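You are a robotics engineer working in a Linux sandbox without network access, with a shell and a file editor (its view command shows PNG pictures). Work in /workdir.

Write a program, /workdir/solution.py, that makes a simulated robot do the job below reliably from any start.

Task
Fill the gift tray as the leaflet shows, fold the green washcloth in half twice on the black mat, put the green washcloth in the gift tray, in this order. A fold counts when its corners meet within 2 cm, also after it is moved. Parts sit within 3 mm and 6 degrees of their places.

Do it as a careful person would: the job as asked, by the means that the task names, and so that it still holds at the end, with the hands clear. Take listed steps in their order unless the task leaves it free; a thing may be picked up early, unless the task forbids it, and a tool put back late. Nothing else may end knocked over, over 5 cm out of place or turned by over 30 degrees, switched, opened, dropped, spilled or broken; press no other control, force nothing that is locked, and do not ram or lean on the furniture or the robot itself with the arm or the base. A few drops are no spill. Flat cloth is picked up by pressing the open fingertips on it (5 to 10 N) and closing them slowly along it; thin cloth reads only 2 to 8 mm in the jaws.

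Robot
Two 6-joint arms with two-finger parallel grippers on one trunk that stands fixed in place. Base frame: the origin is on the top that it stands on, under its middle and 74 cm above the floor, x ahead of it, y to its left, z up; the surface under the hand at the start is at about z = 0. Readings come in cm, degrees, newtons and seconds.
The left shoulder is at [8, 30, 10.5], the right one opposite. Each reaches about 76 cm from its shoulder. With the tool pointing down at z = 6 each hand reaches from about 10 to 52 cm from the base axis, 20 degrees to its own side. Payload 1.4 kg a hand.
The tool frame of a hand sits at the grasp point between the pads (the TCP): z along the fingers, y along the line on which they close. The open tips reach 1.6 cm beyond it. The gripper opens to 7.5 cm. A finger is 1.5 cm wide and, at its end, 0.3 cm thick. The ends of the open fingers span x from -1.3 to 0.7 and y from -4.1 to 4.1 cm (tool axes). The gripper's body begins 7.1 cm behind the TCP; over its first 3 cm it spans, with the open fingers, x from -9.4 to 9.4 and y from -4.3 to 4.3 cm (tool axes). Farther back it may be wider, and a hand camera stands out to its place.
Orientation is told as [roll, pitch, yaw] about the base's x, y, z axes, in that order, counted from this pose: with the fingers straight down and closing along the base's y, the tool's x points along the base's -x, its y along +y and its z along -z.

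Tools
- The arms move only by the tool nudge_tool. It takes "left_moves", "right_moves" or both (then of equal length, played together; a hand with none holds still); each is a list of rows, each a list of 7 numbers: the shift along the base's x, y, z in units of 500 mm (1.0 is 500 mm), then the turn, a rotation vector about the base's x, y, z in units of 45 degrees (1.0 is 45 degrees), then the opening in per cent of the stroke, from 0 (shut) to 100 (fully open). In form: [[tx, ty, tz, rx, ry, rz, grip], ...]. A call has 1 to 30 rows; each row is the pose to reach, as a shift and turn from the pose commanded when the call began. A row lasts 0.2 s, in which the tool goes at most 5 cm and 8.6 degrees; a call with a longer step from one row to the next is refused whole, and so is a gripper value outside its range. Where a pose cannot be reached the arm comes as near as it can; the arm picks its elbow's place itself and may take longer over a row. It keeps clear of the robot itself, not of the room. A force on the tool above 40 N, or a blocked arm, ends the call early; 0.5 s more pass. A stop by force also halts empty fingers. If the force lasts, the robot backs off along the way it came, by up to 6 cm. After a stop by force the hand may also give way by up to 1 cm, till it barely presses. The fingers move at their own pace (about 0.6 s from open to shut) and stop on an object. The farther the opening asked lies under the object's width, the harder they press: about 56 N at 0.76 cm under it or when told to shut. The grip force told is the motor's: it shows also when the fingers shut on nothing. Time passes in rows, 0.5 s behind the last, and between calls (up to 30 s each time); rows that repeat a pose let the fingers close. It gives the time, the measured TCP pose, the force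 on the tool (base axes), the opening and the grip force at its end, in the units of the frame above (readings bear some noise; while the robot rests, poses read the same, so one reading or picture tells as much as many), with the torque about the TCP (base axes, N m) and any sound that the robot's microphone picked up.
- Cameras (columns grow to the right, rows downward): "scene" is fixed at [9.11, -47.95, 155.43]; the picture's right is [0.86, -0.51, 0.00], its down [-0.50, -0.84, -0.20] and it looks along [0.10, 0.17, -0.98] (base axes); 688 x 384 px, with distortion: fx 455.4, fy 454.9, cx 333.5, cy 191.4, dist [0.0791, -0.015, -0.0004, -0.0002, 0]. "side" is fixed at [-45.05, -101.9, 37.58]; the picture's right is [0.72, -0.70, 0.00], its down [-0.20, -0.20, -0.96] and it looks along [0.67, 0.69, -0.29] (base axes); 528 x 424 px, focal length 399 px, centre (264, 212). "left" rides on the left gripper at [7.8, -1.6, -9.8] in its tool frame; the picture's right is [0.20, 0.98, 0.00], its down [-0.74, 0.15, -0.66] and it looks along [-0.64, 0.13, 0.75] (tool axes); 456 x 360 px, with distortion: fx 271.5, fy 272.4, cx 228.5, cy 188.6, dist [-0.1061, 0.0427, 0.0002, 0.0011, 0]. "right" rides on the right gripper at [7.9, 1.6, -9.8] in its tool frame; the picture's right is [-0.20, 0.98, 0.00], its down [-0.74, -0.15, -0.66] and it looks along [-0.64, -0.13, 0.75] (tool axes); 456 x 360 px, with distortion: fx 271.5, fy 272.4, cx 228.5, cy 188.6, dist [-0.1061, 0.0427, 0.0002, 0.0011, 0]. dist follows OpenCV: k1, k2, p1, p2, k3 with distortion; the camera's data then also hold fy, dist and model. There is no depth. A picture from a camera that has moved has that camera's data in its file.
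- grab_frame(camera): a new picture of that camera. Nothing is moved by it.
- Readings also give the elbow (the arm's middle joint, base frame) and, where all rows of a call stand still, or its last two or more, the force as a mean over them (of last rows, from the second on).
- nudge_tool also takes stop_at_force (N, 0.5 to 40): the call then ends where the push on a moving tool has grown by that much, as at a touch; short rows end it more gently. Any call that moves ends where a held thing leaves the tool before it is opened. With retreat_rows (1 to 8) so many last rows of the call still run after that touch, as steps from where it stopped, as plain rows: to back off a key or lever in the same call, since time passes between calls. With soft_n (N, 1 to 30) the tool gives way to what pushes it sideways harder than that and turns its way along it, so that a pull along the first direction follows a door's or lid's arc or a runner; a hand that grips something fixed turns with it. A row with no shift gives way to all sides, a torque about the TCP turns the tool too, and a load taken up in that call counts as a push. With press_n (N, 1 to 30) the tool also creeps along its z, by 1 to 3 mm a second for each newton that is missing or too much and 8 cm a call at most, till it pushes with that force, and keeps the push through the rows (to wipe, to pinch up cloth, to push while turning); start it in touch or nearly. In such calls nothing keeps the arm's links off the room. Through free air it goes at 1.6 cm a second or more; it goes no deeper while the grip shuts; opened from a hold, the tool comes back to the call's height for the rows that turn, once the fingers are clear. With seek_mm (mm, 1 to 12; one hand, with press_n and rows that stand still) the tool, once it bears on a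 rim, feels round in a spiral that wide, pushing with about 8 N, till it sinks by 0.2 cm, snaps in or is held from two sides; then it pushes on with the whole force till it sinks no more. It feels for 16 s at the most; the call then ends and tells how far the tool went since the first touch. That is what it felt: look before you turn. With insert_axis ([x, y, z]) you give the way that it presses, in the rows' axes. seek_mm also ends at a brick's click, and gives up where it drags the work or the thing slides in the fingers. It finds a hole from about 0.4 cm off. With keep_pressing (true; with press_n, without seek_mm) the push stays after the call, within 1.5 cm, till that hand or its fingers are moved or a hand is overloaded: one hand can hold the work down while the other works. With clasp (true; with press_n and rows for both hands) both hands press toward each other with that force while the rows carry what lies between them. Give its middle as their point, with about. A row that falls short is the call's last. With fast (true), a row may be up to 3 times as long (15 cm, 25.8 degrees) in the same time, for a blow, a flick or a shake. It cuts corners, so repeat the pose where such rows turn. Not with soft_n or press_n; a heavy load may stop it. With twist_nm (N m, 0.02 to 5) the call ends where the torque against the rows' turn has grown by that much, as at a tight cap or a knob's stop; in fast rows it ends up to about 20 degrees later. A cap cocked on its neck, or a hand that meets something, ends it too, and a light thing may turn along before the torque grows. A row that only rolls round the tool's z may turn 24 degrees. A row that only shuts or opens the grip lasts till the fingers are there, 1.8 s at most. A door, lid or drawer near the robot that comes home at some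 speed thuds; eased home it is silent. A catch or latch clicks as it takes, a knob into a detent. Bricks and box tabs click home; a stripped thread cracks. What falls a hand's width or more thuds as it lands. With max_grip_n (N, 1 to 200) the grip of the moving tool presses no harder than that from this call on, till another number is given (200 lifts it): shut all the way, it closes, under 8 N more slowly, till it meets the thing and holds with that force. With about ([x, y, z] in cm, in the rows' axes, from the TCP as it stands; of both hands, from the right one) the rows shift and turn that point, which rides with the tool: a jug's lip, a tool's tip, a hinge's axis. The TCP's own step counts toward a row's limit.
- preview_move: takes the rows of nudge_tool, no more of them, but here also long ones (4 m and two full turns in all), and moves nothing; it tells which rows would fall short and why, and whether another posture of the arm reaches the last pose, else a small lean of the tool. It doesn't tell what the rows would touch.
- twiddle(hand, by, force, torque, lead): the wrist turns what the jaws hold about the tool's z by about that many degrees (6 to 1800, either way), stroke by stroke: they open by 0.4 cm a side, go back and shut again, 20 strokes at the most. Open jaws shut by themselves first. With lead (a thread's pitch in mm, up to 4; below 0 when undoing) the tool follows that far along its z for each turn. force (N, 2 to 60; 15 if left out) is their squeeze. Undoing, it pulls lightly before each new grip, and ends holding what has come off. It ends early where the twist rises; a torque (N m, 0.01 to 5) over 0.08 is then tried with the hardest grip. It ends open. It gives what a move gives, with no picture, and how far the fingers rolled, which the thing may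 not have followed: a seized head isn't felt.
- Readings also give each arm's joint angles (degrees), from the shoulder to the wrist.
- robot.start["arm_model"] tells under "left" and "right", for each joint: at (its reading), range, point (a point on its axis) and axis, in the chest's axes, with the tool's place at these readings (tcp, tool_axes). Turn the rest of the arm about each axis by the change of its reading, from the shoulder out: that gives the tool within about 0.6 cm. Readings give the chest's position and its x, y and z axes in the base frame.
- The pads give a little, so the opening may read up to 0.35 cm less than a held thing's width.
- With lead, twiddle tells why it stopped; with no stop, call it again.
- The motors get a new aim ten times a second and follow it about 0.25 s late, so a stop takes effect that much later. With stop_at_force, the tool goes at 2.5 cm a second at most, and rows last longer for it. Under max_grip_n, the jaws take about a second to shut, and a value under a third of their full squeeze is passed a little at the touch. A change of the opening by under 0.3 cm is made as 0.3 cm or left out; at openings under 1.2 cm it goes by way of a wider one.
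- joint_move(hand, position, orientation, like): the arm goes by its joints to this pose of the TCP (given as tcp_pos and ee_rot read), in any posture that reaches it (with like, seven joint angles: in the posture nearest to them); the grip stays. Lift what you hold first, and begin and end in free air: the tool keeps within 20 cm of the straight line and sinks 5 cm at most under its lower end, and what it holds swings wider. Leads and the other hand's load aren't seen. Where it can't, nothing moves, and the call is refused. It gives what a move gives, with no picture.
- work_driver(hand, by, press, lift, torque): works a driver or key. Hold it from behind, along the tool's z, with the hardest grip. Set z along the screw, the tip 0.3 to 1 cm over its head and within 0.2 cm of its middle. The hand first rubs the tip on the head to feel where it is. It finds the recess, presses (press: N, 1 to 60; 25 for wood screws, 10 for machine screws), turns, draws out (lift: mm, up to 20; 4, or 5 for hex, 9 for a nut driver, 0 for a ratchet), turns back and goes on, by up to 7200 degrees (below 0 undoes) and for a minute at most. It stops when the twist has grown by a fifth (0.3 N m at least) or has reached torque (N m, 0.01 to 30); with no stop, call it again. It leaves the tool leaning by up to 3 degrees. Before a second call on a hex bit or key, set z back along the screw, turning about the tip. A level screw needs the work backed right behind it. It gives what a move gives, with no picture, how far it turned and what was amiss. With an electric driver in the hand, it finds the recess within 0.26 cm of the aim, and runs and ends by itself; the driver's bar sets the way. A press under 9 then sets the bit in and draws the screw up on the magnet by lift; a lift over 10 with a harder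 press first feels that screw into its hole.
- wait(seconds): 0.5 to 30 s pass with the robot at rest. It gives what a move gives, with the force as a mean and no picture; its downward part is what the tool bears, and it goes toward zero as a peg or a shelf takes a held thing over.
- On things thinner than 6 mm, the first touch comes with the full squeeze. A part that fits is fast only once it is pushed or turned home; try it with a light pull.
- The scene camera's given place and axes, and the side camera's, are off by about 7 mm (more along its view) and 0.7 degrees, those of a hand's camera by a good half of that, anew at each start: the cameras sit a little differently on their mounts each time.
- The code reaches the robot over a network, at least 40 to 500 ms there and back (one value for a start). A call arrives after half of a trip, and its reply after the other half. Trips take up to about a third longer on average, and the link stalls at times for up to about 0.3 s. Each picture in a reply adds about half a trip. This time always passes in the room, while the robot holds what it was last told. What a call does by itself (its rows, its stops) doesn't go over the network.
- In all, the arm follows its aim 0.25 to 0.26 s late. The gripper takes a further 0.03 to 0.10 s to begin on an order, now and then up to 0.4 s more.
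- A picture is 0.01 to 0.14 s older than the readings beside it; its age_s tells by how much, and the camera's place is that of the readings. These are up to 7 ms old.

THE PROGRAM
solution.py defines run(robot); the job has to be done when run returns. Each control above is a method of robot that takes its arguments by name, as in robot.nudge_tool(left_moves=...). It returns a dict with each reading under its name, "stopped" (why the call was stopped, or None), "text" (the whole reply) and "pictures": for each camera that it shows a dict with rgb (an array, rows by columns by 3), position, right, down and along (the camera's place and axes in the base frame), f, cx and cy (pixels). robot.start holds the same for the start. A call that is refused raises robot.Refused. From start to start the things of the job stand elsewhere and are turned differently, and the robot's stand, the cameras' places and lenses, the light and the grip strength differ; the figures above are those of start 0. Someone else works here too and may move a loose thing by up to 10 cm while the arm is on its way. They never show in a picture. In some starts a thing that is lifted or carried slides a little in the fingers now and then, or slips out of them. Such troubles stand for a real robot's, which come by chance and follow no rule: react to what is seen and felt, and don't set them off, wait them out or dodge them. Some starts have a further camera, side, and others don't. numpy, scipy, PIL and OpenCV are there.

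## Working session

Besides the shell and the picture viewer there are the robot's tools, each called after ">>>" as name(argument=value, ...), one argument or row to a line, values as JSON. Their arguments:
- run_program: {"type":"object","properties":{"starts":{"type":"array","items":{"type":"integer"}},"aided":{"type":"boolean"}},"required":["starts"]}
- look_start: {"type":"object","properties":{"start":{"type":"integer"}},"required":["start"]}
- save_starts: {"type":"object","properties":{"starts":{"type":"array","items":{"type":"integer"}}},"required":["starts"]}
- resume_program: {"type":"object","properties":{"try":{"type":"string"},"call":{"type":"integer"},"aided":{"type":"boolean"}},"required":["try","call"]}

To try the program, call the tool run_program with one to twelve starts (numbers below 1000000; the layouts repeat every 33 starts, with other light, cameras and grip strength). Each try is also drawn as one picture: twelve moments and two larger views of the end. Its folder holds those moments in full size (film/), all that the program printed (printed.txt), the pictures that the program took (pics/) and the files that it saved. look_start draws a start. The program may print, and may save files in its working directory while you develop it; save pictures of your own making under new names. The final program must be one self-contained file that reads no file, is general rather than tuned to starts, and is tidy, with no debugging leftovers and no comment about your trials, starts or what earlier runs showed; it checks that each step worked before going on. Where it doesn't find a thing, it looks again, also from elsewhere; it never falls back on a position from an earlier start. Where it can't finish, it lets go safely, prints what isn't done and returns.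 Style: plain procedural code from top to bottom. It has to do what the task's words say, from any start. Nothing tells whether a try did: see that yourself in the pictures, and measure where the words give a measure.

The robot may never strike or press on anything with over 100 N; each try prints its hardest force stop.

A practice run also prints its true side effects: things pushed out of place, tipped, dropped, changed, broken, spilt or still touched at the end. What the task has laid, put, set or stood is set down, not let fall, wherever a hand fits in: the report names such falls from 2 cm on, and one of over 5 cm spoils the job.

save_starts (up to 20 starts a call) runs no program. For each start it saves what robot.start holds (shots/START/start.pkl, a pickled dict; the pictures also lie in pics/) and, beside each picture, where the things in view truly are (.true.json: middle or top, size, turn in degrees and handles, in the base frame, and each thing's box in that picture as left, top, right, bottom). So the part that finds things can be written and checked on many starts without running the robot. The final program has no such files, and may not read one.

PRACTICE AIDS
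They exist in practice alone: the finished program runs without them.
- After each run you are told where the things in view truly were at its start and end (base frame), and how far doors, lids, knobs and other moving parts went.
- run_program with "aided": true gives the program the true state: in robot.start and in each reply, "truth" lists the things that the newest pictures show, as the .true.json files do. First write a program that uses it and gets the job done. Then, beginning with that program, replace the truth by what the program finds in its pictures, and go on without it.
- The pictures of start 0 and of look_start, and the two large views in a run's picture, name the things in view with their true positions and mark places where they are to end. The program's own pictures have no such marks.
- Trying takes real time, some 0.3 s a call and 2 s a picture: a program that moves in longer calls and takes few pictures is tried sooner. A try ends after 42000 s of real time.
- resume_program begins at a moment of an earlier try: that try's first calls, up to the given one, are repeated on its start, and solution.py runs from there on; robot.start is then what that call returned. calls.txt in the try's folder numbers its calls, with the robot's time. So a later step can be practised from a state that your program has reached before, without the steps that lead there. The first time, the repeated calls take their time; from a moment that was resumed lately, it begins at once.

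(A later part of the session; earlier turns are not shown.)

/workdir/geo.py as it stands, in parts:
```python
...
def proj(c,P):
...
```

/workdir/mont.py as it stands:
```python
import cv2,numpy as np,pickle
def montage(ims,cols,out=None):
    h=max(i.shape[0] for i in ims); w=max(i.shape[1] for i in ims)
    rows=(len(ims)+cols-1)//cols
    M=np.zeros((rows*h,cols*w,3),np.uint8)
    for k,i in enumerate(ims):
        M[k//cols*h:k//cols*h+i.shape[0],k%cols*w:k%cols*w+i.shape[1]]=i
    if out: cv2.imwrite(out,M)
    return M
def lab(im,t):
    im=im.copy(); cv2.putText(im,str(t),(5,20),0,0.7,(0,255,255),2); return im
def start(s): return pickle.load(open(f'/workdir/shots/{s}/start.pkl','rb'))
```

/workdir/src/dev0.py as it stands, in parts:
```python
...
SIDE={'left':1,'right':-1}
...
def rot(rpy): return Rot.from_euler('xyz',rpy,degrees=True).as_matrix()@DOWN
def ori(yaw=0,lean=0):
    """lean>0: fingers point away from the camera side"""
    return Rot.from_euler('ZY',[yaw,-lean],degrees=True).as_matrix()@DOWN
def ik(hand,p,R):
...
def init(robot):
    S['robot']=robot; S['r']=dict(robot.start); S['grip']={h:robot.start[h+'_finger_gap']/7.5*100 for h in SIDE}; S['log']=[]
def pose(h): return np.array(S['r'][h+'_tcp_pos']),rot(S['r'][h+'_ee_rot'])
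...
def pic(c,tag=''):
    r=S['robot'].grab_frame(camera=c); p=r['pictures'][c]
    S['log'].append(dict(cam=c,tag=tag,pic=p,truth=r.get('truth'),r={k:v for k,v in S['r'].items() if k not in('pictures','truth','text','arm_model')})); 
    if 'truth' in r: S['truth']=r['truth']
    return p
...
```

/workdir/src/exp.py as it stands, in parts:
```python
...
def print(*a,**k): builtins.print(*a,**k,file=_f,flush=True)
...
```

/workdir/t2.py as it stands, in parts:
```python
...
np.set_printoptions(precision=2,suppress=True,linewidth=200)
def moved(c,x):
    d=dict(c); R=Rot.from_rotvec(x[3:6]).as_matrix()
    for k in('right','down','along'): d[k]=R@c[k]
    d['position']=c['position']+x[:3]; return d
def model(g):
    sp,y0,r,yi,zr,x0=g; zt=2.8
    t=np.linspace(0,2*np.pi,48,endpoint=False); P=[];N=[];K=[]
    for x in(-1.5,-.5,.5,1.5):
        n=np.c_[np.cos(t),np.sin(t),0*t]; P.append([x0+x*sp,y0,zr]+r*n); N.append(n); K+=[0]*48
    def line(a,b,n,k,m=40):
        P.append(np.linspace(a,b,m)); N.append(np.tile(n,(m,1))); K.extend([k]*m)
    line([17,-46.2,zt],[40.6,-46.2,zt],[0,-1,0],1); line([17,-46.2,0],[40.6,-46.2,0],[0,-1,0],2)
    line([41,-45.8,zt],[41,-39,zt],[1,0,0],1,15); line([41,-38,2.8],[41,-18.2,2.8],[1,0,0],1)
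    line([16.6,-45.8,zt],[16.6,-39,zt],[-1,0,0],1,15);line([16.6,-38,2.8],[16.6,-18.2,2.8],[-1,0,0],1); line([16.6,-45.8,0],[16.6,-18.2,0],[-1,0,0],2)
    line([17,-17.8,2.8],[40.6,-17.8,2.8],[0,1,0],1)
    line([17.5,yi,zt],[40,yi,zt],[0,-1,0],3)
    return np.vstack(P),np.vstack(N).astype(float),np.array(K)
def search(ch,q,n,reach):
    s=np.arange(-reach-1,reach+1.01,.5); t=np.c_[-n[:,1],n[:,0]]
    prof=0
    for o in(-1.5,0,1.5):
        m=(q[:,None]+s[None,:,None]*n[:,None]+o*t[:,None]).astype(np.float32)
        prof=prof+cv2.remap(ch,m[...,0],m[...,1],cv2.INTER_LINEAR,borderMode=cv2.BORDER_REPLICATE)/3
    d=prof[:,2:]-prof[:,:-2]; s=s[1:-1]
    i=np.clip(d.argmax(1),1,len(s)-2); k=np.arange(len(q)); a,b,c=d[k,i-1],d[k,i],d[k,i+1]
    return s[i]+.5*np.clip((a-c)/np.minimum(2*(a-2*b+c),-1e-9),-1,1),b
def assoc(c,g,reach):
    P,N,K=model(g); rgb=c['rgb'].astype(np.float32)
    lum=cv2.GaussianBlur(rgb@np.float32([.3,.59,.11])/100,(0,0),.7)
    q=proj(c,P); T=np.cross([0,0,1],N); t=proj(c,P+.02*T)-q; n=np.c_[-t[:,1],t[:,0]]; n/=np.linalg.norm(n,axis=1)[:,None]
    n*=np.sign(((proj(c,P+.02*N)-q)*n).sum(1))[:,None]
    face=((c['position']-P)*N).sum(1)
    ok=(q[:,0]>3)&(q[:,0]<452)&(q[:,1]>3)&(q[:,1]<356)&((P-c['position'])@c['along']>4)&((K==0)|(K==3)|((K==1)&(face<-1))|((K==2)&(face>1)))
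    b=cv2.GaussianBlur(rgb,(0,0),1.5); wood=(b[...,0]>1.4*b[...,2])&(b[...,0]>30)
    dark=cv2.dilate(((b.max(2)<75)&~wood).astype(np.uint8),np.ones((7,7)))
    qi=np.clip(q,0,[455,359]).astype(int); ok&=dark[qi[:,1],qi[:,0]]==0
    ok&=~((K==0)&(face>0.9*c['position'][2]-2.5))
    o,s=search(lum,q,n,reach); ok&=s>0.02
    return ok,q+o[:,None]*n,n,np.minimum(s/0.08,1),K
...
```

```bash
cd /workdir; for s in 1 5 6; do cut -c1-230 runs/005_start$s/out.txt | grep -v "^$"; done | head -60; cat > cv.py <<'E'
import sys
from mont import *; from geo import *
def crop(c,P,half,size=380):
    q=proj(c,P); d=(np.array(P)-c['position'])@c['along']; h=half*c['f']/d
    M=np.array([[size/2/h,0,size/2-q[0]*size/2/h],[0,size/2/h,size/2-q[1]*size/2/h]])
    return cv2.warpAffine(np.ascontiguousarray(c['rgb'][...,::-1]),M,(size,size),flags=cv2.INTER_CUBIC)
if __name__=='__main__':
  ims=[]
  for d in sys.argv[3:]:
    for e in pickle.load(open(f'runs/{d}/log.pkl','rb')):
        if e['cam'] in sys.argv[1].split(','):
            c=e['pic']; y0=31 if int(d.split('start')[1])%33 in(13,19,24) else 1
            ims.append(lab(crop(c,[30,y0,3],21,int(1900/int(sys.argv[2]))) if e['cam'] in('scene','side') else cv2.resize(c['rgb'][...,::-1],(int(1900/int(sys.argv[2])),int(1500/int(sys.argv[2])))),d.split('start')[1]+' '+e['tag']))
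  montage(ims,int(sys.argv[2]),'v/a.png')
E
python3 cv.py scene,left 8 005_start0 005_start1 005_start2 005_start4 005_start5 005_start6
```

```text
[1.7s] t=0.8 | l [39.66, 29.64, 11.03] [-0.3, 1.5, 0.0] F[0.5, -0.4, -0.1] g7.5 | r [18.81, -62.72, 14.31] [-0.9, 0.0, -0.2] F[-3.4, 6.7, -4.6] g7.5 
[5.6s] t=2.8 | l [29.2, 14.62, 7.92] [-0.1, 0.6, -0.2] F[4.6, -1.2, -1.6] g4.9 | r [18.73, -62.76, 14.32] [-1.0, 0.0, -0.4] F[-0.4, 1.2, -1.5] g7.5 
[2.1s] t=3.8 | l [29.21, 14.74, 3.26] [-0.1, -0.7, 0.1] F[1.2, 0.0, 2.1] g4.9 | r [18.75, -62.75, 14.32] [-1.0, 0.0, -0.3] F[-1.2, 0.8, 0.1] g7.5 
pinch 78.2 t=14.0 | l [29.36, 13.03, 2.0] [-5.2, -0.9, 0.5] F[-0.4, -1.5, 11.0] g0.39 | r [18.75, -62.75, 14.32] [-1.0, 0.0, -0.3] F[0.1, 0.7, 0.1] g7.5 
: [[1.0, 0.0, 0.0001], [0.0, 1.0, 0.0], [-0.0001, 0.0, 1.0]]
CLOTH pinched [[15.6, 15.7, 0.6], [15.6, -12.5, 0.6], [44.0, -12.3, 0.6], [42.9, 15.8, 0.6]] 1.8 1.0
[14.4s] t=16.2 | l [29.05, 12.25, 8.64] [3.5, 0.6, 0.0] F[-5.2, 5.4, -2.2] g0.39 | r [18.76, -62.75, 14.32] [-1.0, 0.0, -0.3] F[-0.6, 1.0, 0.0] g7.5 
CLOTH 45 [[19.8, 16.9, 0.6], [16.6, -10.8, 0.6], [43.1, -10.4, 0.6], [39.2, 16.9, 0.6]] 8.2 0.86
[14.6s] t=18.5 | l [29.7, 1.92, 13.79] [1.2, -0.6, -0.1] F[-7.4, 7.3, -5.9] g0.39 | r [18.75, -62.75, 14.32] [-1.0, 0.0, -0.3] F[0.0, 1.2, -0.3] g7.5 
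CLOTH 90 [[28.8, 4.2, 3.6], [16.6, -10.8, 0.6], [43.1, -10.4, 0.6], [31.4, 5.7, 3.0]] 13.2 0.57
[8.1s] t=19.8 | l [29.57, 0.22, 13.5] [0.6, -0.4, 0.0] F[-1.6, 3.1, -1.1] g0.39 | r [18.76, -62.75, 14.32] [-1.0, 0.0, -0.3] F[0.0, 0.4, 0.1] g7.5 
CLOTH 180 [[28.8, 3.0, 3.5], [16.6, -10.8, 0.6], [43.1, -10.4, 0.6], [31.1, 4.3, 2.7]] 12.9 0.54
[8.8s] t=21.7 | l [29.58, 0.19, 13.5] [0.6, -0.4, 0.0] F[-1.6, 2.6, -2.0] g3.77 | r [18.76, -62.75, 14.31] [-1.0, 0.0, -0.3] F[0.0, -1.1, -0.3] g7.5 
[2.0s] t=22.4 | l [29.57, 0.24, 13.52] [0.6, -0.3, 0.0] F[0.1, 0.8, -1.0] g3.77 | r [18.76, -62.75, 14.31] [-1.0, 0.0, -0.3] F[0.0, 0.4, -1.1] g7.5 
[4.1s] t=25.0 | l [25.01, 24.81, 12.12] [0.3, 0.2, -45.1] F[4.9, -3.0, 3.4] g3.77 | r [18.75, -62.76, 14.31] [-1.0, 0.0, -0.3] F[-0.3, 0.2, -0.4] g7.5 
CLOTH end [[29.0, 5.7, 0.6], [16.6, -10.8, 0.6], [43.1, -10.4, 0.6], [31.7, 6.3, 1.8]] 4.6 0.58
[1.7s] t=0.8 | l [39.75, 29.69, 11.27] [-0.2, 1.3, 0.0] F[-0.3, 0.4, 0.1] g7.51 | r [18.74, -62.55, 14.35] [-0.4, 0.1, -0.3] F[-2.1, 2.7, -2.5] g7.51 
[7.7s] t=4.0 | l [39.75, 29.69, 11.27] [-0.2, 1.3, 0.0] F[-0.3, -0.7, 0.9] g7.51 | r [24.9, -25.1, 13.95] [0.1, 0.3, 0.1] F[-3.9, -0.8, -2.9] g7.51 
[4.6s] t=6.2 | l [42.3, 12.91, 11.0] [-0.2, -0.2, -0.3] F[-14.4, 7.1, -6.1] g4.1 | r [41.54, -11.34, 11.67] [0.0, -0.7, 0.2] F[-4.6, -3.7, -3.6] g4.1 
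pinch 14.0 t=11.6 | l [42.31, 12.82, 3.68] [-0.2, -0.1, -0.1] F[2.8, 0.3, 4.1] g0.0 | r [41.78, -11.22, 4.55] [0.1, -1.0, -0.1] F[-0.9, -0.5, 0.7] g0.0 
: [[1.0, 0.0, 0.0], [0.0, 1.0, 0.0], [0.0, 0.0, 1.0]]
CLOTH pinched [[14.9, 15.6, 0.6], [15.6, -12.5, 0.6], [44.0, -12.3, 0.6], [43.3, 15.8, 0.6]] 0.7 1.0
[3.5s] t=13.7 | l [38.69, 13.16, 9.97] [-0.1, -4.6, -0.1] F[-5.7, 4.3, -2.8] g0.0 | r [39.03, -9.89, 9.86] [-0.1, -4.3, 0.2] F[0.8, -0.8, -1.4] g0.0 
CLOTH 45 [[14.9, 15.6, 0.6], [15.6, -12.5, 0.6], [44.0, -12.3, 0.6], [43.3, 15.8, 0.6]] 0.7 1.0
[4.1s] t=15.9 | l [28.95, 12.91, 13.81] [0.1, -10.0, 0.2] F[0.8, 0.7, 0.7] g0.0 | r [29.84, -9.6, 13.8] [0.0, -10.0, -0.2] F[3.5, 1.0, 1.0] g0.0 
CLOTH 90 [[14.9, 15.6, 0.6], [15.6, -12.5, 0.6], [44.0, -12.3, 0.6], [43.3, 15.8, 0.6]] 0.7 1.0
[6.3s] t=19.2 | l [16.22, 12.95, 3.27] [0.0, -20.1, 0.0] F[2.9, -2.4, 3.0] g0.0 | r [16.8, -9.94, 3.45] [0.1, -20.2, 0.1] F[0.5, -0.6, 1.6] g0.0 
CLOTH 180 [[14.9, 15.6, 0.6], [15.6, -12.5, 0.6], [44.0, -12.3, 0.6], [43.3, 15.8, 0.6]] 0.7 1.0
[4.7s] t=21.1 | l [16.33, 12.97, 3.26] [0.0, -20.1, 0.1] F[0.2, -1.1, 1.1] g3.8 | r [16.84, -9.91, 3.4] [0.3, -20.3, 0.0] F[-0.1, 0.1, 1.1] g3.8 
[2.8s] t=22.3 | l [16.08, 12.93, 11.07] [0.4, -19.9, -0.1] F[-0.1, -0.5, -3.5] g3.8 | r [16.93, -10.04, 10.82] [-0.4, -20.0, 0.0] F[-1.6, -0.1, -4.4] g3.8 
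[4.0s] t=24.5 | l [24.97, 27.94, 13.34] [0.1, -0.6, 0.2] F[-5.6, -0.6, -3.6] g3.8 | r [24.71, -27.99, 13.54] [0.0, -0.6, -0.2] F[-3.3, -1.0, -2.5] g3.8 
CLOTH end [[14.9, 15.6, 0.6], [15.6, -12.5, 0.6], [44.0, -12.3, 0.6], [43.3, 15.8, 0.6]] 0.7 1.0
[1.7s] t=0.8 | l [39.8, 29.68, 11.83] [-0.2, 1.1, 0.1] F[0.5, 0.0, 0.0] g7.5 | r [18.76, -62.88, 14.4] [-1.2, 0.0, -0.4] F[-4.3, 7.8, -4.4] g7.5 
[7.2s] t=4.1 | l [39.8, 29.67, 11.83] [-0.2, 1.1, 0.0] F[0.3, 0.2, 0.2] g7.5 | r [24.78, -24.88, 14.05] [0.5, 0.5, 0.1] F[-4.4, -2.5, -3.2] g7.5 
[7.6s] t=7.3 | l [16.29, 12.92, 3.31] [-0.6, 0.4, 0.1] F[-0.5, -0.4, 3.3] g4.1 | r [16.9, -9.61, 2.87] [0.4, 0.0, -0.1] F[0.2, 0.2, 2.8] g4.1 
pinch 41.0 t=12.0 | l [16.02, 13.85, 2.47] [1.2, 0.8, -0.7] F[0.0, 0.5, 1.4] g0.4 | r [16.56, -10.53, 2.55] [-1.4, 0.8, 0.3] F[-0.7, -0.3, 1.7] g0.4 stopped in row 17 (right hand): the held thing left the tool; the commanded pose 
: [[1.0, 0.0, 0.0], [0.0, 1.0, 0.0], [0.0, 0.0, 1.0]]
stopped in row 17 (right hand): the held thing left the tool; the commanded pose is now the measured one
CLOTH pinched [[15.0, 15.5, 0.6], [15.7, -12.4, 0.6], [44.0, -12.3, 0.6], [43.3, 15.8, 0.6]] 0.7 1.0
[8.3s] t=14.4 | l [20.02, 13.03, 10.16] [0.0, 4.4, 0.3] F[-4.0, 1.5, -1.9] g0.0 | r [20.75, -9.69, 9.81] [0.3, 4.5, -0.2] F[-3.4, -2.2, -1.2] g0.0 
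CLOTH 45 [[14.9, 15.5, 0.6], [15.7, -12.4, 0.6], [44.0, -12.3, 0.6], [43.3, 15.8, 0.6]] 0.7 1.0
[4.1s] t=16.6 | l [29.15, 12.83, 13.53] [0.1, 10.1, 0.2] F[-6.1, 3.1, -2.4] g0.0 | r [28.52, -9.77, 13.63] [-0.2, 9.2, 0.1] F[-7.1, -4.6, -4.5] g0.0 
CLOTH 90 [[14.9, 15.5, 0.6], [15.7, -12.4, 0.6], [44.0, -12.3, 0.6], [43.3, 15.8, 0.6]] 0.7 1.0
[2.2s] t=17.9 | l [29.42, 12.78, 13.43] [0.0, 10.1, 0.1] F[-3.0, 1.3, -1.5] g0.0 | r [29.08, -9.85, 13.46] [0.0, 9.3, 0.1] F[-7.7, -4.6, -4.1] g0.0 
CLOTH 180 [[14.9, 15.5, 0.6], [15.7, -12.4, 0.6], [44.0, -12.3, 0.6], [43.3, 15.8, 0.6]] 0.7 1.0
[3.6s] t=20.2 | l [29.42, 12.84, 13.45] [-0.1, 10.3, 0.1] F[-2.5, 0.6, -0.6] g3.8 | r [29.17, -9.88, 13.47] [0.3, 9.4, 0.0] F[-2.6, -1.1, -1.2] g3.8 
[2.2s] t=21.2 | l [29.47, 12.85, 13.56] [-0.1, 10.1, 0.0] F[5.7, -3.5, 1.4] g3.8 | r [29.15, -9.9, 13.49] [0.2, 9.4, 0.0] F[-5.7, -2.7, -4.6] g3.8 
[3.6s] t=23.4 | l [25.08, 27.61, 12.85] [-0.4, 0.1, -0.1] F[3.8, -2.5, 1.6] g3.8 | r [25.0, -27.62, 12.88] [0.2, 0.5, 0.0] F[3.6, 0.9, 2.5] g3.8 
CLOTH end [[14.9, 15.5, 0.6], [15.7, -12.4, 0.6], [44.0, -12.3, 0.6], [43.3, 15.8, 0.6]] 0.7 1.0
```

View /workdir/v/a.png

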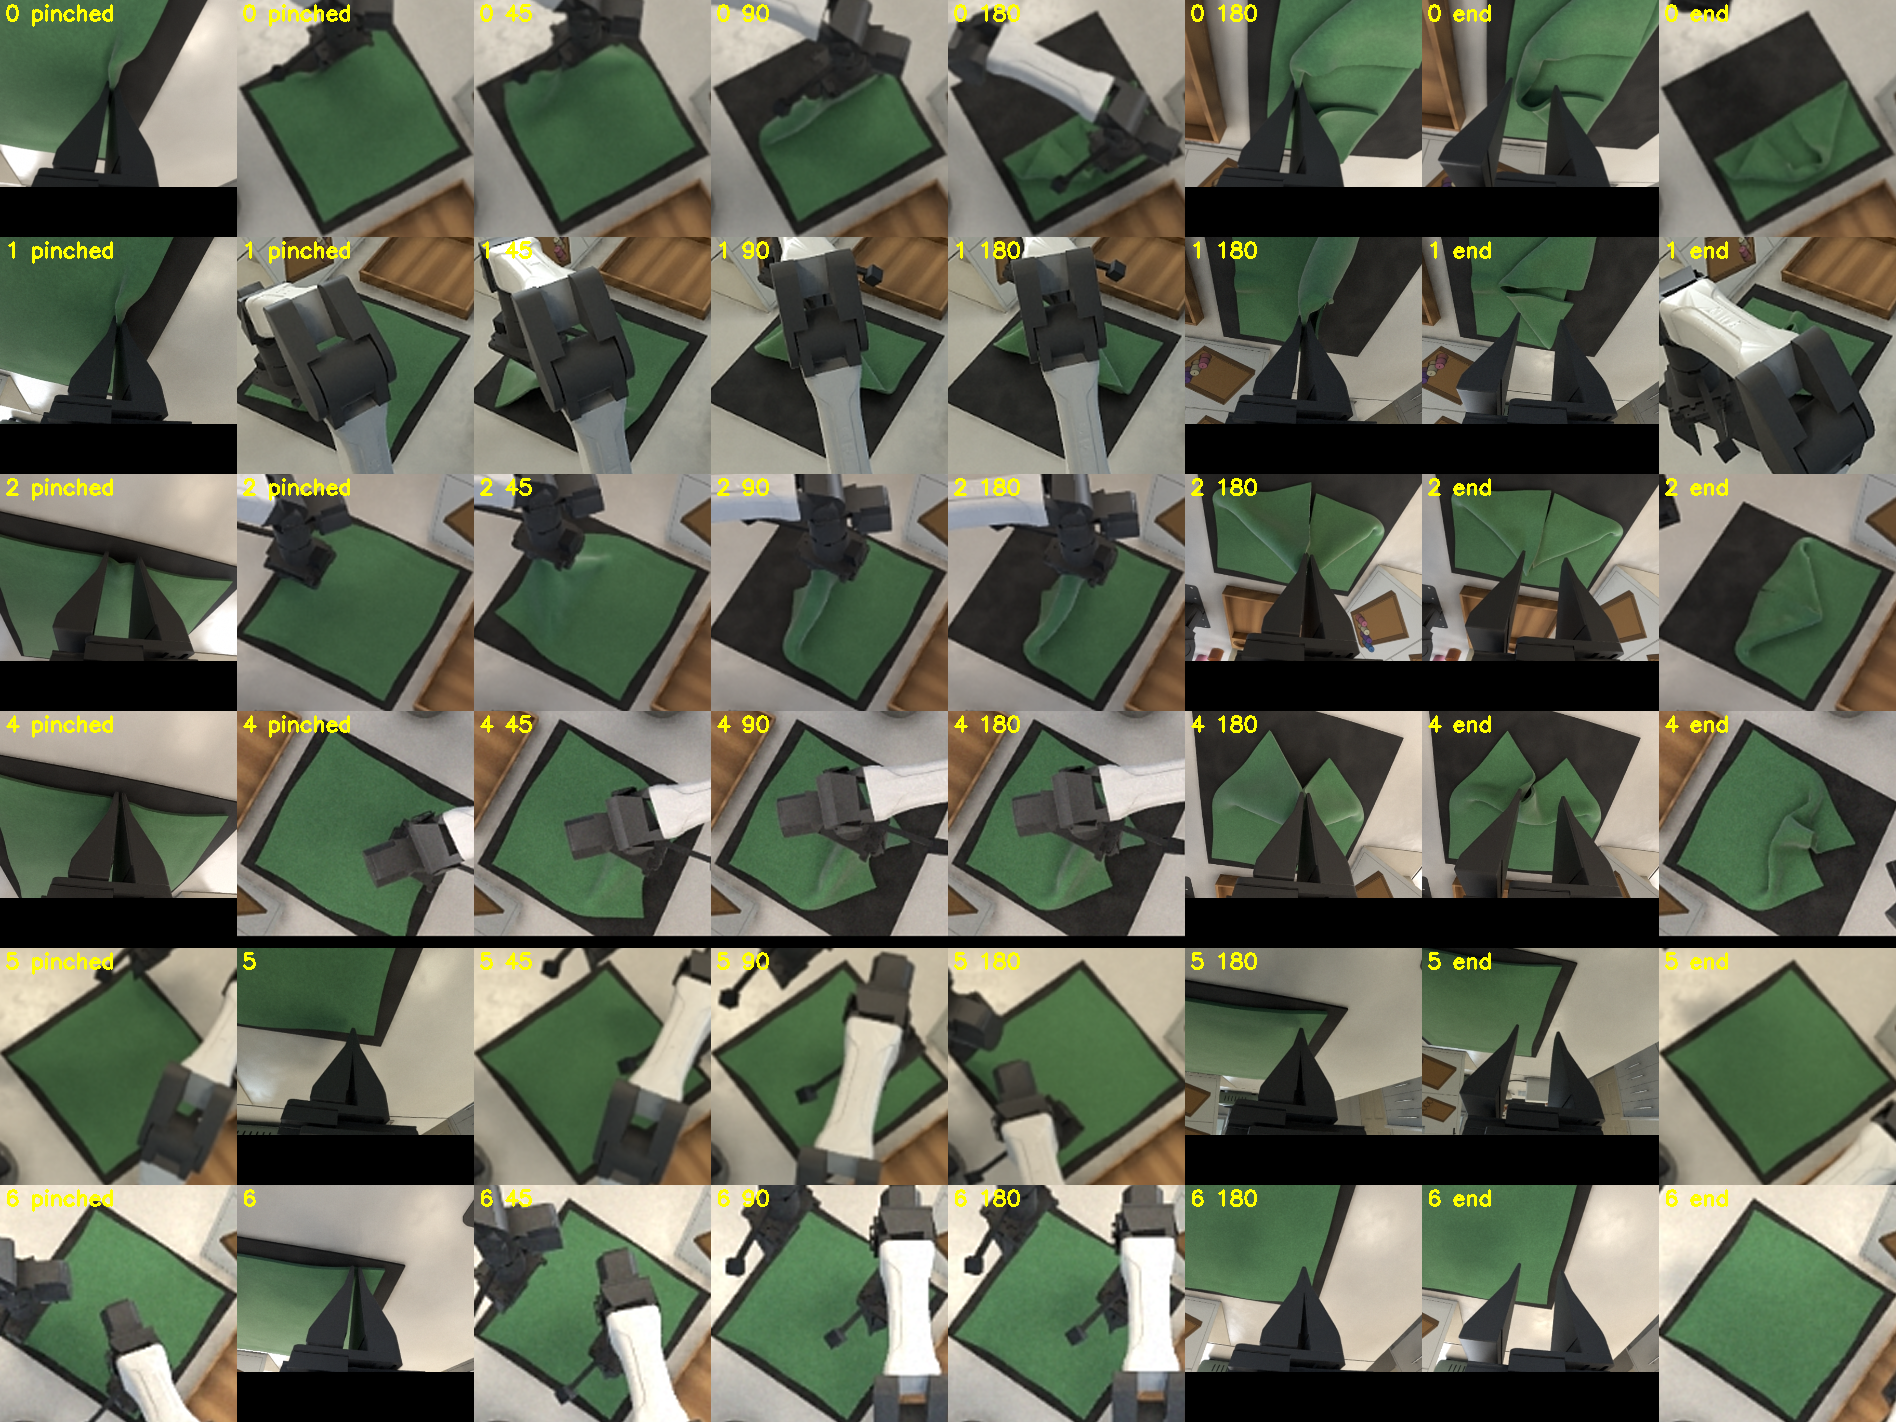

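```bash
cd /workdir; for s in 0 1 2 4 5 6; do echo == $s; grep -E "pinch |stopped|g[0-9.]* [a-z]" runs/005_start$s/out.txt | grep -v "^stopped" | sed 's/| r .* g7.5[0-9]* / /' | cut -c1-420; done; grep -h CLOTH runs/005_start{0,2,4}/out.txt
```

```text
== 0
pinch 46.9 t=9.5 | l [29.31, 12.55, 2.15] [-2.4, -0.6, 0.0] F[0.0, -0.3, 9.5] g0.39  
== 1
pinch 78.2 t=14.0 | l [29.36, 13.03, 2.0] [-5.2, -0.9, 0.5] F[-0.4, -1.5, 11.0] g0.39  
== 2
pinch 20.9 t=8.3 | l [29.38, 14.51, 2.4] [1.2, 0.1, -90.5] F[1.1, -1.3, 0.9] g2.77  stopped in row 11 (left hand): the held thing left the tool; the commanded pose is now the measured one
== 4
pinch 36.1 t=11.2 | l [29.31, 14.54, 1.99] [1.3, -0.1, -90.4] F[0.8, -1.0, 8.8] g0.31  
== 5
pinch 14.0 t=11.6 | l [42.31, 12.82, 3.68] [-0.2, -0.1, -0.1] F[2.8, 0.3, 4.1] g0.0 | r [41.78, -11.22, 4.55] [0.1, -1.0, -0.1] F[-0.9, -0.5, 0.7] g0.0 
== 6
pinch 41.0 t=12.0 | l [16.02, 13.85, 2.47] [1.2, 0.8, -0.7] F[0.0, 0.5, 1.4] g0.4 | r [16.56, -10.53, 2.55] [-1.4, 0.8, 0.3] F[-0.7, -0.3, 1.7] g0.4 stopped in row 17 (right hand): the held thing left the tool; the commanded pose is now the measured one
CLOTH pinched [[15.8, 15.8, 0.6], [15.8, -12.5, 0.6], [43.7, -12.2, 0.6], [42.9, 15.9, 0.6]] 1.7 0.99
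CLOTH 45 [[19.2, 15.4, 0.6], [15.9, -12.3, 0.6], [43.6, -11.9, 0.6], [39.8, 15.5, 0.6]] 7.3 0.9
CLOTH 90 [[27.6, 5.1, 1.9], [15.9, -12.3, 0.6], [43.6, -11.9, 0.6], [31.6, 5.5, 1.7]] 11.8 0.64
CLOTH 180 [[25.6, -0.1, 2.3], [15.9, -12.3, 0.6], [43.6, -11.9, 0.6], [31.6, -0.2, 2.5]] 4.0 0.48
CLOTH end [[25.6, -0.2, 2.3], [15.9, -12.3, 0.6], [43.6, -11.9, 0.6], [31.6, -0.4, 2.4]] 4.2 0.48
CLOTH pinched [[15.6, 15.7, 0.6], [15.6, -12.5, 0.6], [44.0, -12.3, 0.6], [43.0, 15.9, 0.6]] 1.3 1.0
CLOTH 45 [[20.2, 15.6, 0.6], [15.6, -12.2, 0.6], [44.0, -12.2, 0.6], [38.8, 15.0, 0.6]] 8.9 0.91
CLOTH 90 [[29.1, 7.9, 0.6], [15.6, -12.2, 0.6], [44.0, -12.2, 0.6], [31.3, 6.6, 0.6]] 12.6 0.67
CLOTH 180 [[29.8, 6.1, 0.6], [15.6, -12.2, 0.6], [44.0, -12.2, 0.6], [30.8, 5.0, 0.6]] 12.2 0.63
CLOTH end [[30.4, 5.2, 0.6], [15.6, -12.2, 0.6], [44.0, -12.2, 0.6], [30.9, 5.1, 0.6]] 4.6 0.62
CLOTH pinched [[16.9, 16.2, 0.6], [15.6, -12.0, 0.6], [44.0, -12.1, 0.6], [42.0, 15.9, 0.6]] 1.7 1.0
CLOTH 45 [[20.2, 15.8, 0.6], [15.6, -12.0, 0.6], [44.0, -12.1, 0.6], [38.5, 14.8, 0.6]] 8.4 0.9
CLOTH 90 [[24.7, 13.9, 0.6], [15.6, -12.0, 0.6], [44.0, -12.1, 0.6], [34.4, 12.0, 0.6]] 11.6 0.78
CLOTH 180 [[25.0, 13.7, 0.6], [15.6, -12.0, 0.6], [44.0, -12.1, 0.6], [34.3, 11.8, 0.6]] 11.6 0.78
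CLOTH end [[25.1, 13.7, 0.6], [15.6, -12.0, 0.6], [44.0, -12.1, 0.6], [34.3, 11.8, 0.6]] 7.0 0.78
```

```bash
cd /workdir; for s in 1 2 4 5 6; do echo == $s; grep -E "^\[" runs/005_start$s/out.txt | grep -E "stopped|short|block" | cut -c150-520; done; cat runs/005_start1/calls.txt | tr '\n' ';'; grep -E "t=19.8" runs/005_start1/out.txt
```

```text
== 1
== 2
== 4
== 5
== 6
1 0.8 s nudge_tool;2 2.8 s nudge_tool;3 3.8 s nudge_tool;4 14.0 s nudge_tool;5 14.1 s grab_frame;6 14.2 s grab_frame;7 14.4 s grab_frame;8 16.2 s nudge_tool;9 16.3 s grab_frame;10 16.5 s grab_frame;11 18.5 s nudge_tool;12 18.6 s grab_frame;13 18.8 s grab_frame;14 19.8 s nudge_tool;15 19.9 s grab_frame;16 20.1 s grab_frame;17 20.2 s grab_frame;18 21.7 s nudge_tool;19 22.4 s nudge_tool;20 22.6 s grab_frame;21 25.0 s nudge_tool;22 25.1 s grab_frame;23 25.2 s grab_frame;[8.1s] t=19.8 | l [29.57, 0.22, 13.5] [0.6, -0.4, 0.0] F[-1.6, 3.1, -1.1] g0.39 | r [18.76, -62.75, 14.32] [-1.0, 0.0, -0.3] F[0.0, 0.4, 0.1] g7.5 
```

```bash
cd /workdir; python3 -c "
from mont import *
ims=[]
for s in (0,1,2,4):
  for e in pickle.load(open(f'runs/005_start{s}/log.pkl','rb')):
    if e['cam']=='left':
        im=e['pic']['rgb'][30:250,110:350,::-1]
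        ims.append(lab(cv2.resize((255*(im/255)**0.7).astype(np.uint8),None,fx=2,fy=2,interpolation=cv2.INTER_CUBIC),str(s)+e['tag']))
montage([ims[i] for i in (0,3,6,9,1,4,7,10,2,5,8,11)],4,'v/a.png')
exec(open('src/dev0.py').read())
for z in (10,12,13,14): print(ik('left',[29.5,1.6,z],ori(0)),ik('left',[29.5,1.6,z],ori(-90))[0])
"
```

```text
(array([45.50883014, 28.46529598, 74.71332075, 76.82138327, 90.        ,
       45.50883014]), np.float64(7.13174303201243)) [ 54.37978729  29.81393622  72.67744486  77.50861892  90.
 -35.62021271]
(array([45.50883014, 28.72381905, 69.7761173 , 81.50006365, 90.        ,
       45.50883014]), np.float64(6.04562906884582)) [ 54.37978729  30.1430585   67.62359726  82.23334423  90.
 -35.62021271]
(array([45.50883014, 29.02358699, 67.03823936, 83.93817365, 90.        ,
       45.50883014]), np.float64(5.479649262556471)) [ 54.37978729  30.48700499  64.80726165  84.70573336  90.
 -35.62021271]
(array([45.50883014, 29.45310097, 64.08737324, 86.45952578, 90.        ,
       45.50883014]), np.float64(4.899122914404288)) [ 54.37978729  30.96956482  61.75856573  87.27186945  90.
 -35.62021271]
```

View /workdir/v/a.png

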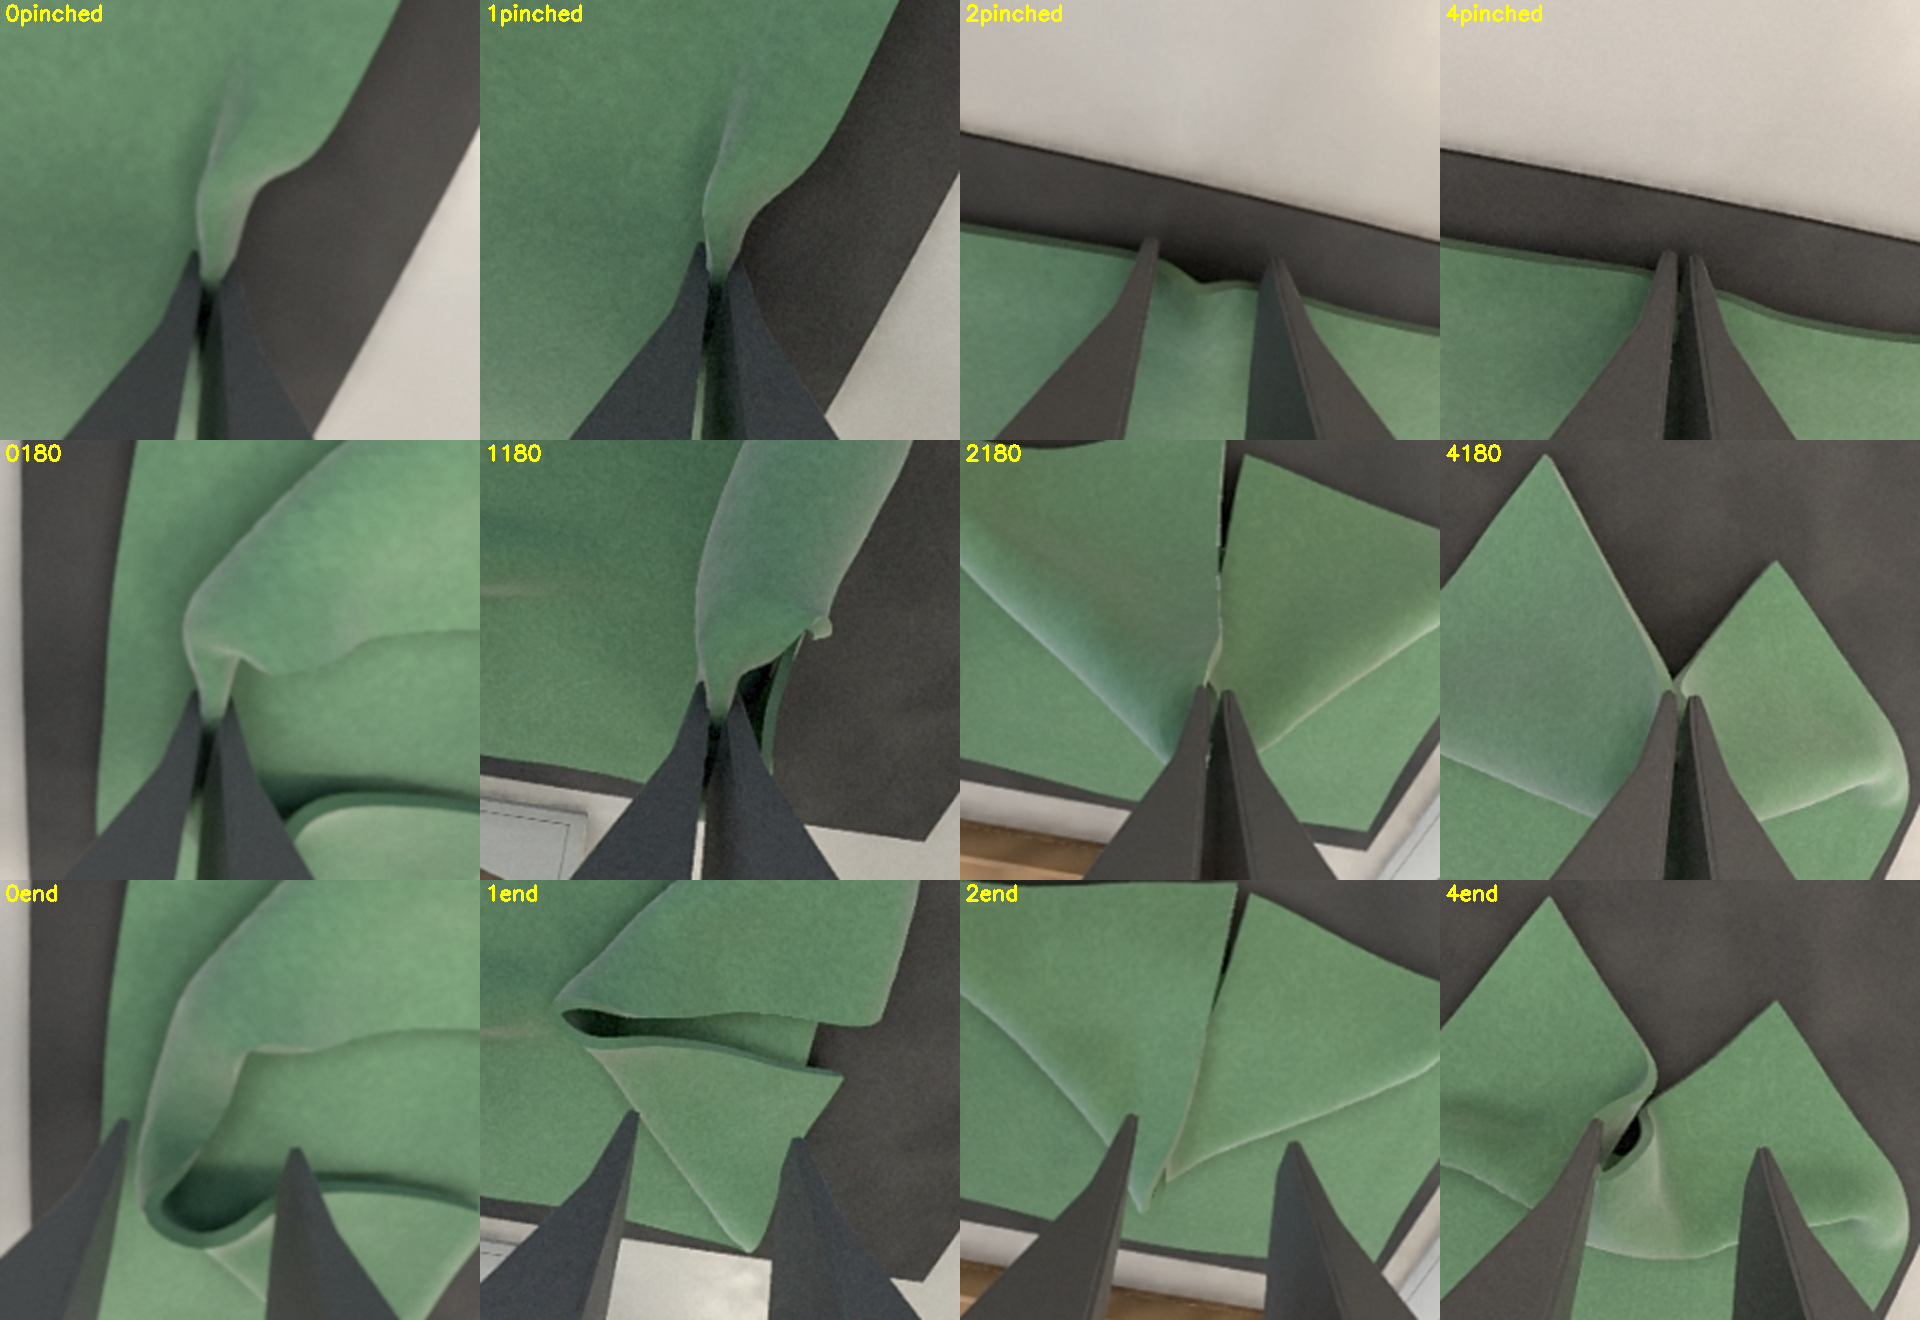

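```bash
cd /workdir
cat > t3.py <<'E'
import pickle,numpy as np
from scipy.optimize import least_squares
exec(open('src/dev0.py').read())
np.set_printoptions(precision=2,suppress=True,linewidth=200)
C=pickle.load(open('cal.pkl','rb'))
B=lambda c:np.c_[c['right'],c['down'],c['along']]
def axes(h,p,R):
    s=SIDE[h]; w=p+R@[-4.4,0,-16.5]; b=np.array([6,30*s,10.5]); e=(w-b)*[1,1,0]; e/=np.linalg.norm(e); t=np.cross([0,0,1],e)
    q=np.radians(ik(h,p,R)[0]); u=lambda a:e*np.sin(a)+np.array([0,0,np.cos(a)])
    sh=b+2*e; el=sh+26.4*u(q[1]); wr=w-7.46*u(q[1:4].sum())
    return [(b,np.array([0,0,1.])),(sh,t),(el,t),(wr,t),(w,np.cross(t,u(q[1:4].sum()))),(w,R[:,2])]
for s in range(3):
    D=[c for c in C if c[0]==s]
    def res(x):
        out=[]
        for _,i,e,c in D:
            p=np.array(e['r']['right_tcp_pos']); R=rot(e['r']['right_ee_rot']); c0=e['pic']
            P=c0['position']+R@x[6:9]; Q=Rot.from_rotvec(R@np.radians(x[9:12])).as_matrix()@B(c0)
            for (o,a),d in list(zip(axes('right',p,R),x[:6]))[::-1]:
                M=Rot.from_rotvec(a*np.radians(d)).as_matrix(); P=o+M@(P-o); Q=M@Q
            P=P+x[12:15]
            dR=Q@B(c).T; tip=c['position']+B(c)@B(c0).T@(p-c0['position'])
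            out.append(np.r_[P+dR@(tip-c['position'])-tip,Rot.from_matrix(dR).as_rotvec(degrees=True)])
        return np.array(out)
    x=least_squares(lambda x:np.r_[(res(x)/[.1,.1,.1,.4,.4,.2]).ravel(),x/np.r_[[2]*6,[.4]*3,[.4]*3,[float(os.environ.get('B',.01))]*3]],np.zeros(15),loss='soft_l1').x
    print(s,x[:6],x[6:9],x[9:12],x[12:]); r=res(x); print(r.std(0))
    if s==0: print(r)
E
python3 t3.py; B=1 python3 t3.py | grep -v "^ \[\|^\[\["
```

```text
0 [ 0.74  1.78 -0.92  2.18 -1.31 -3.11] [ 0.25 -0.22 -0.08] [-0.29 -0.1  -0.02] [ 0.  0. -0.]
[0.13 0.28 0.25 0.58 0.35 0.21]
[[ 0.04 -0.02  0.07 -0.21  0.1   0.05]
 [ 0.05 -0.43  0.41 -0.2  -0.24  0.09]
 [ 0.16  0.26  0.13 -0.42 -0.22  0.38]
 [-0.08 -0.11 -0.08  0.75 -0.1   0.06]
 [-0.19  0.1  -0.26  0.79 -0.17  0.05]
 [-0.21 -0.25  0.44 -1.16  0.61 -0.01]
 [ 0.02  0.02  0.21 -0.02  0.52  0.22]
 [-0.27  0.52 -0.41  0.02 -0.68 -0.45]
 [-0.    0.18 -0.25 -1.37 -0.21 -0.2 ]
 [-0.15 -0.45  0.04  0.25 -0.47 -0.15]
 [-0.29  0.34 -0.46  0.07  0.15  0.34]
 [-0.09  0.17 -0.12 -0.55  0.5  -0.18]
 [ 0.02 -0.08  0.03 -0.16  0.   -0.16]
 [ 0.03 -0.44  0.02  0.46 -0.23 -0.16]
 [ 0.05 -0.01  0.08 -0.17  0.12  0.08]]
1 [ 0.03 -0.34  0.89 -1.43  0.91 -0.57] [-0.54 -0.38  0.19] [-0.06 -0.74  0.02] [-0.  0. -0.]
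[0.12 0.14 0.22 0.41 0.3  0.19]
2 [ 0.03 -0.46  0.22 -0.65  1.01 -0.7 ] [ 0.64  0.04 -0.2 ] [-0.83 -0.96 -0.02] [-0. -0. -0.]
[0.1  0.15 0.24 0.58 0.24 0.17]
0 [-0.45  0.25 -0.05  3.08 -1.13 -4.3 ] [ 0.54 -0.25 -0.62] [-0.31 -0.29 -0.02] [ 1.21  0.21 -0.86]
[0.07 0.15 0.21 0.61 0.33 0.2 ]
1 [ 0.37  0.4  -0.45 -1.01  0.82 -0.26] [-0.66 -0.41 -0.17] [-0.05 -0.57  0.04] [-0.53  0.06 -0.62]
[0.06 0.13 0.2  0.38 0.31 0.19]
2 [ 0.6   0.16 -0.46 -0.67  0.96 -0.15] [ 0.54  0.04 -0.6 ] [-0.81 -0.87 -0.01] [-0.49 -0.11 -0.43]
[0.06 0.13 0.23 0.56 0.24 0.17]
```

```bash
cd /workdir
cat > t4.py <<'E'
from mont import *; from geo import *
exec(open('src/dev0.py').read())
np.set_printoptions(precision=2,suppress=True,linewidth=200)
src=open('t2.py').read(); exec(src[src.index('def moved'):src.index('def model')]); exec(src[src.index('def search'):src.index('def assoc')])
def jac(f,n):
    r=f(np.zeros(n)); return r,np.stack([(f(np.eye(n)[i]*1e-5)-r)/1e-5 for i in range(n)],1)
def totool(c,r,h):
    p=np.array(r[h+'_tcp_pos']); R=rot(r[h+'_ee_rot']); d=dict(c); d['position']=R.T@(c['position']-p)
    for k in('right','down','along'): d[k]=R.T@c[k]
    return d
D=[]
for s in range(40):
    d=start(s)
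    for h in SIDE: D.append((h,s,totool(d['pictures'][h],d,h),d[h+'_finger_gap']))
for h in SIDE:
    print(h,*[np.round(np.mean([d[2][k] for d in D if d[0]==h],0),4).tolist() for k in('position','right','down','along')],np.std([d[2]['position'] for d in D if d[0]==h],0))
def model(g,gap):
    xf1,t1,zk,tk,xfk,tb,xfb,xb1,zb1,xb2=g; P=[];N=[]
    for s in(1,-1):
        y=gap/2
        def line(a,b,n,m,lo=.12,hi=.9):
            a=np.array(a)*[1,s,1];b=np.array(b)*[1,s,1]; u=np.linspace(lo,hi,m)[:,None]; P.append(a+u*(b-a)); N.append(np.tile(np.array(n)*[1,s,1],(m,1)))
            T.append(np.tile(b-a,(m,1)))
        if s==1: T=[]
        line([xf1,y+t1,1.6],[xfk,y+tk,zk],[0,1,0],10); line([xfk,y+tk,zk],[xfb,y+tb,-4.5],[0,1,0],12)
        line([xb1,y,zb1],[xb2,y,-2],[0,-1,0],12); line([xf1,y,1.6],[xb1,y,zb1],[0,-1,0],4,.25,.75)
        line([xf1,y,1.6],[xf1,y+t1,1.6],[0,0,1],2,.45,.55)
    return np.vstack(P),np.vstack(N).astype(float),np.vstack(T)
g=np.array([.7,.3,-1,.9,.7,2.7,.7,-1.3,1.4,-5])
def assoc(c,g,gap,reach):
    P,N,T=model(g,gap); lum=cv2.GaussianBlur(c['rgb'].astype(np.float32).max(2)/100,(0,0),.6)
    q=proj(c,P); t=proj(c,P+.002*T)-q; n=np.c_[-t[:,1],t[:,0]]; n/=np.linalg.norm(n,axis=1)[:,None]; n*=np.sign(((proj(c,P+.02*N)-q)*n).sum(1))[:,None]
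    o,s=search(lum,q,n,reach); return s>.05,q+o[:,None]*n,n,np.minimum(s/.15,1)
def res(c,g,gap,A): return (((proj(c,model(g,gap)[0])-A[1])*A[2]).sum(1)*A[3])[A[0]]
PR=np.diag([1/.4**2]*3+[1/np.radians(.5)**2]*3)
X=[np.zeros(6) for d in D]
for k,(h,s,c,gap) in enumerate(D):
    for reach in(25,16,10,6):
        A=assoc(moved(c,X[k]),g,gap,reach)
        for it in range(3):
            r,J=jac(lambda x:res(moved(c,X[k]+x),g,gap,A),6); w=1/(1+(r/(reach/3))**2)*.1
            X[k]=X[k]-np.linalg.solve(J.T@(J*w[:,None])+PR,J.T@(w*r)+PR@X[k])
g0=g.copy(); n=len(g)
for it in range(14):
    H=np.zeros((n+6*len(D),)*2); b=np.zeros(len(H)); H[:n,:n]=np.diag([400,1,1,1,4,1,4,4,1,1]); b[:n]=H[:n,:n]@(g-g0); med=[]
    for k,(h,s,c,gap) in enumerate(D):
        A=assoc(moved(c,X[k]),g,gap,6 if it<6 else 3)
        r,J=jac(lambda x:res(moved(c,X[k]+x[n:]),g+x[:n],gap,A),n+6); w=1/(1+(r/(2 if it<6 else .7))**2); ix=np.r_[0:n,n+6*k:n+6+6*k]; med.append(np.median(abs(r)))
        H[np.ix_(ix,ix)]+=J.T@(J*w[:,None]); b[ix]+=J.T@(w*r); H[np.ix_(ix[n:],ix[n:])]+=PR; b[ix[n:]]+=PR@X[k]
    x=-np.linalg.solve(H,b); g=g+x[:n]; X=[X[k]+x[n+6*k:n+6+6*k] for k in range(len(D))]
print(g.round(2).tolist(),np.array(med)); X=np.array(X); X[:,3:]*=57.3
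for i in(0,1): print(X[i::2].mean(0),X[i::2].std(0))
print(X[1:6:2]); X[:,3:]/=57.3
ims=[]
for k in(0,1,3,5):
    h,s,c,gap=D[k]; im=cv2.resize(c['rgb'][...,::-1],None,fx=2,fy=2,interpolation=cv2.INTER_CUBIC)
    for a in proj(moved(c,X[k]),model(g,gap)[0])*2+.5: cv2.circle(im,(int(a[0]*16),int(a[1]*16)),20,(0,255,0),-1,cv2.LINE_AA,4)
    ims.append(im[200:])
montage(ims,2,'v/a.png')
E
time python3 t4.py
```

```text
left [7.8515, -1.6246, -9.7682] [0.2028, 0.9792, 0.0002] [-0.7384, 0.1531, -0.6567] [-0.6431, 0.1331, 0.7541] [0.06 0.03 0.07]
right [7.8708, 1.6324, -9.8532] [-0.2028, 0.9792, 0.0002] [-0.7385, -0.1528, -0.6568] [-0.6431, -0.1334, 0.7541] [0.05 0.05 0.03]
[0.67, 0.27, -1.23, 0.68, 0.78, 1.98, 0.84, -0.57, 1.63, -3.24] [0.08 0.09 0.08 0.09 0.09 0.12 0.13 0.1  0.08 0.07 0.11 0.1  0.1  0.08 0.09 0.09 0.1  0.11 0.22 0.13 0.09 0.08 0.1  0.1  0.11 0.11 0.08 0.06 0.12 0.12 0.09 0.1  0.1  0.07 0.09 0.11 0.09 0.09 0.07
 0.08 0.09 0.09 0.1  0.08 0.09 0.08 0.08 0.14 0.11 0.09 0.1  0.06 0.08 0.1  0.08 0.08 0.12 0.09 0.1  0.13 0.09 0.07 0.1  0.09 0.1  0.1  0.07 0.08 0.1  0.07 0.11 0.07 0.1  0.14 0.1  0.09 0.1  0.11
 0.09 0.1 ]
[ 0.06  0.05  0.19  0.03  0.03 -0.01] [0.36 0.24 0.49 0.21 0.23 0.15]
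[-0.03 -0.03  0.15 -0.25  0.05  0.02] [0.38 0.25 0.39 0.21 0.17 0.19]
[[ 0.4  -0.09  0.08 -0.03  0.31 -0.04]
 [-0.89 -0.35  0.68  0.06 -0.1  -0.13]
 [ 0.32  0.04 -0.25 -0.68 -0.29  0.15]]
real	0m32.949s
user	0m32.563s
sys	0m0.247s
```

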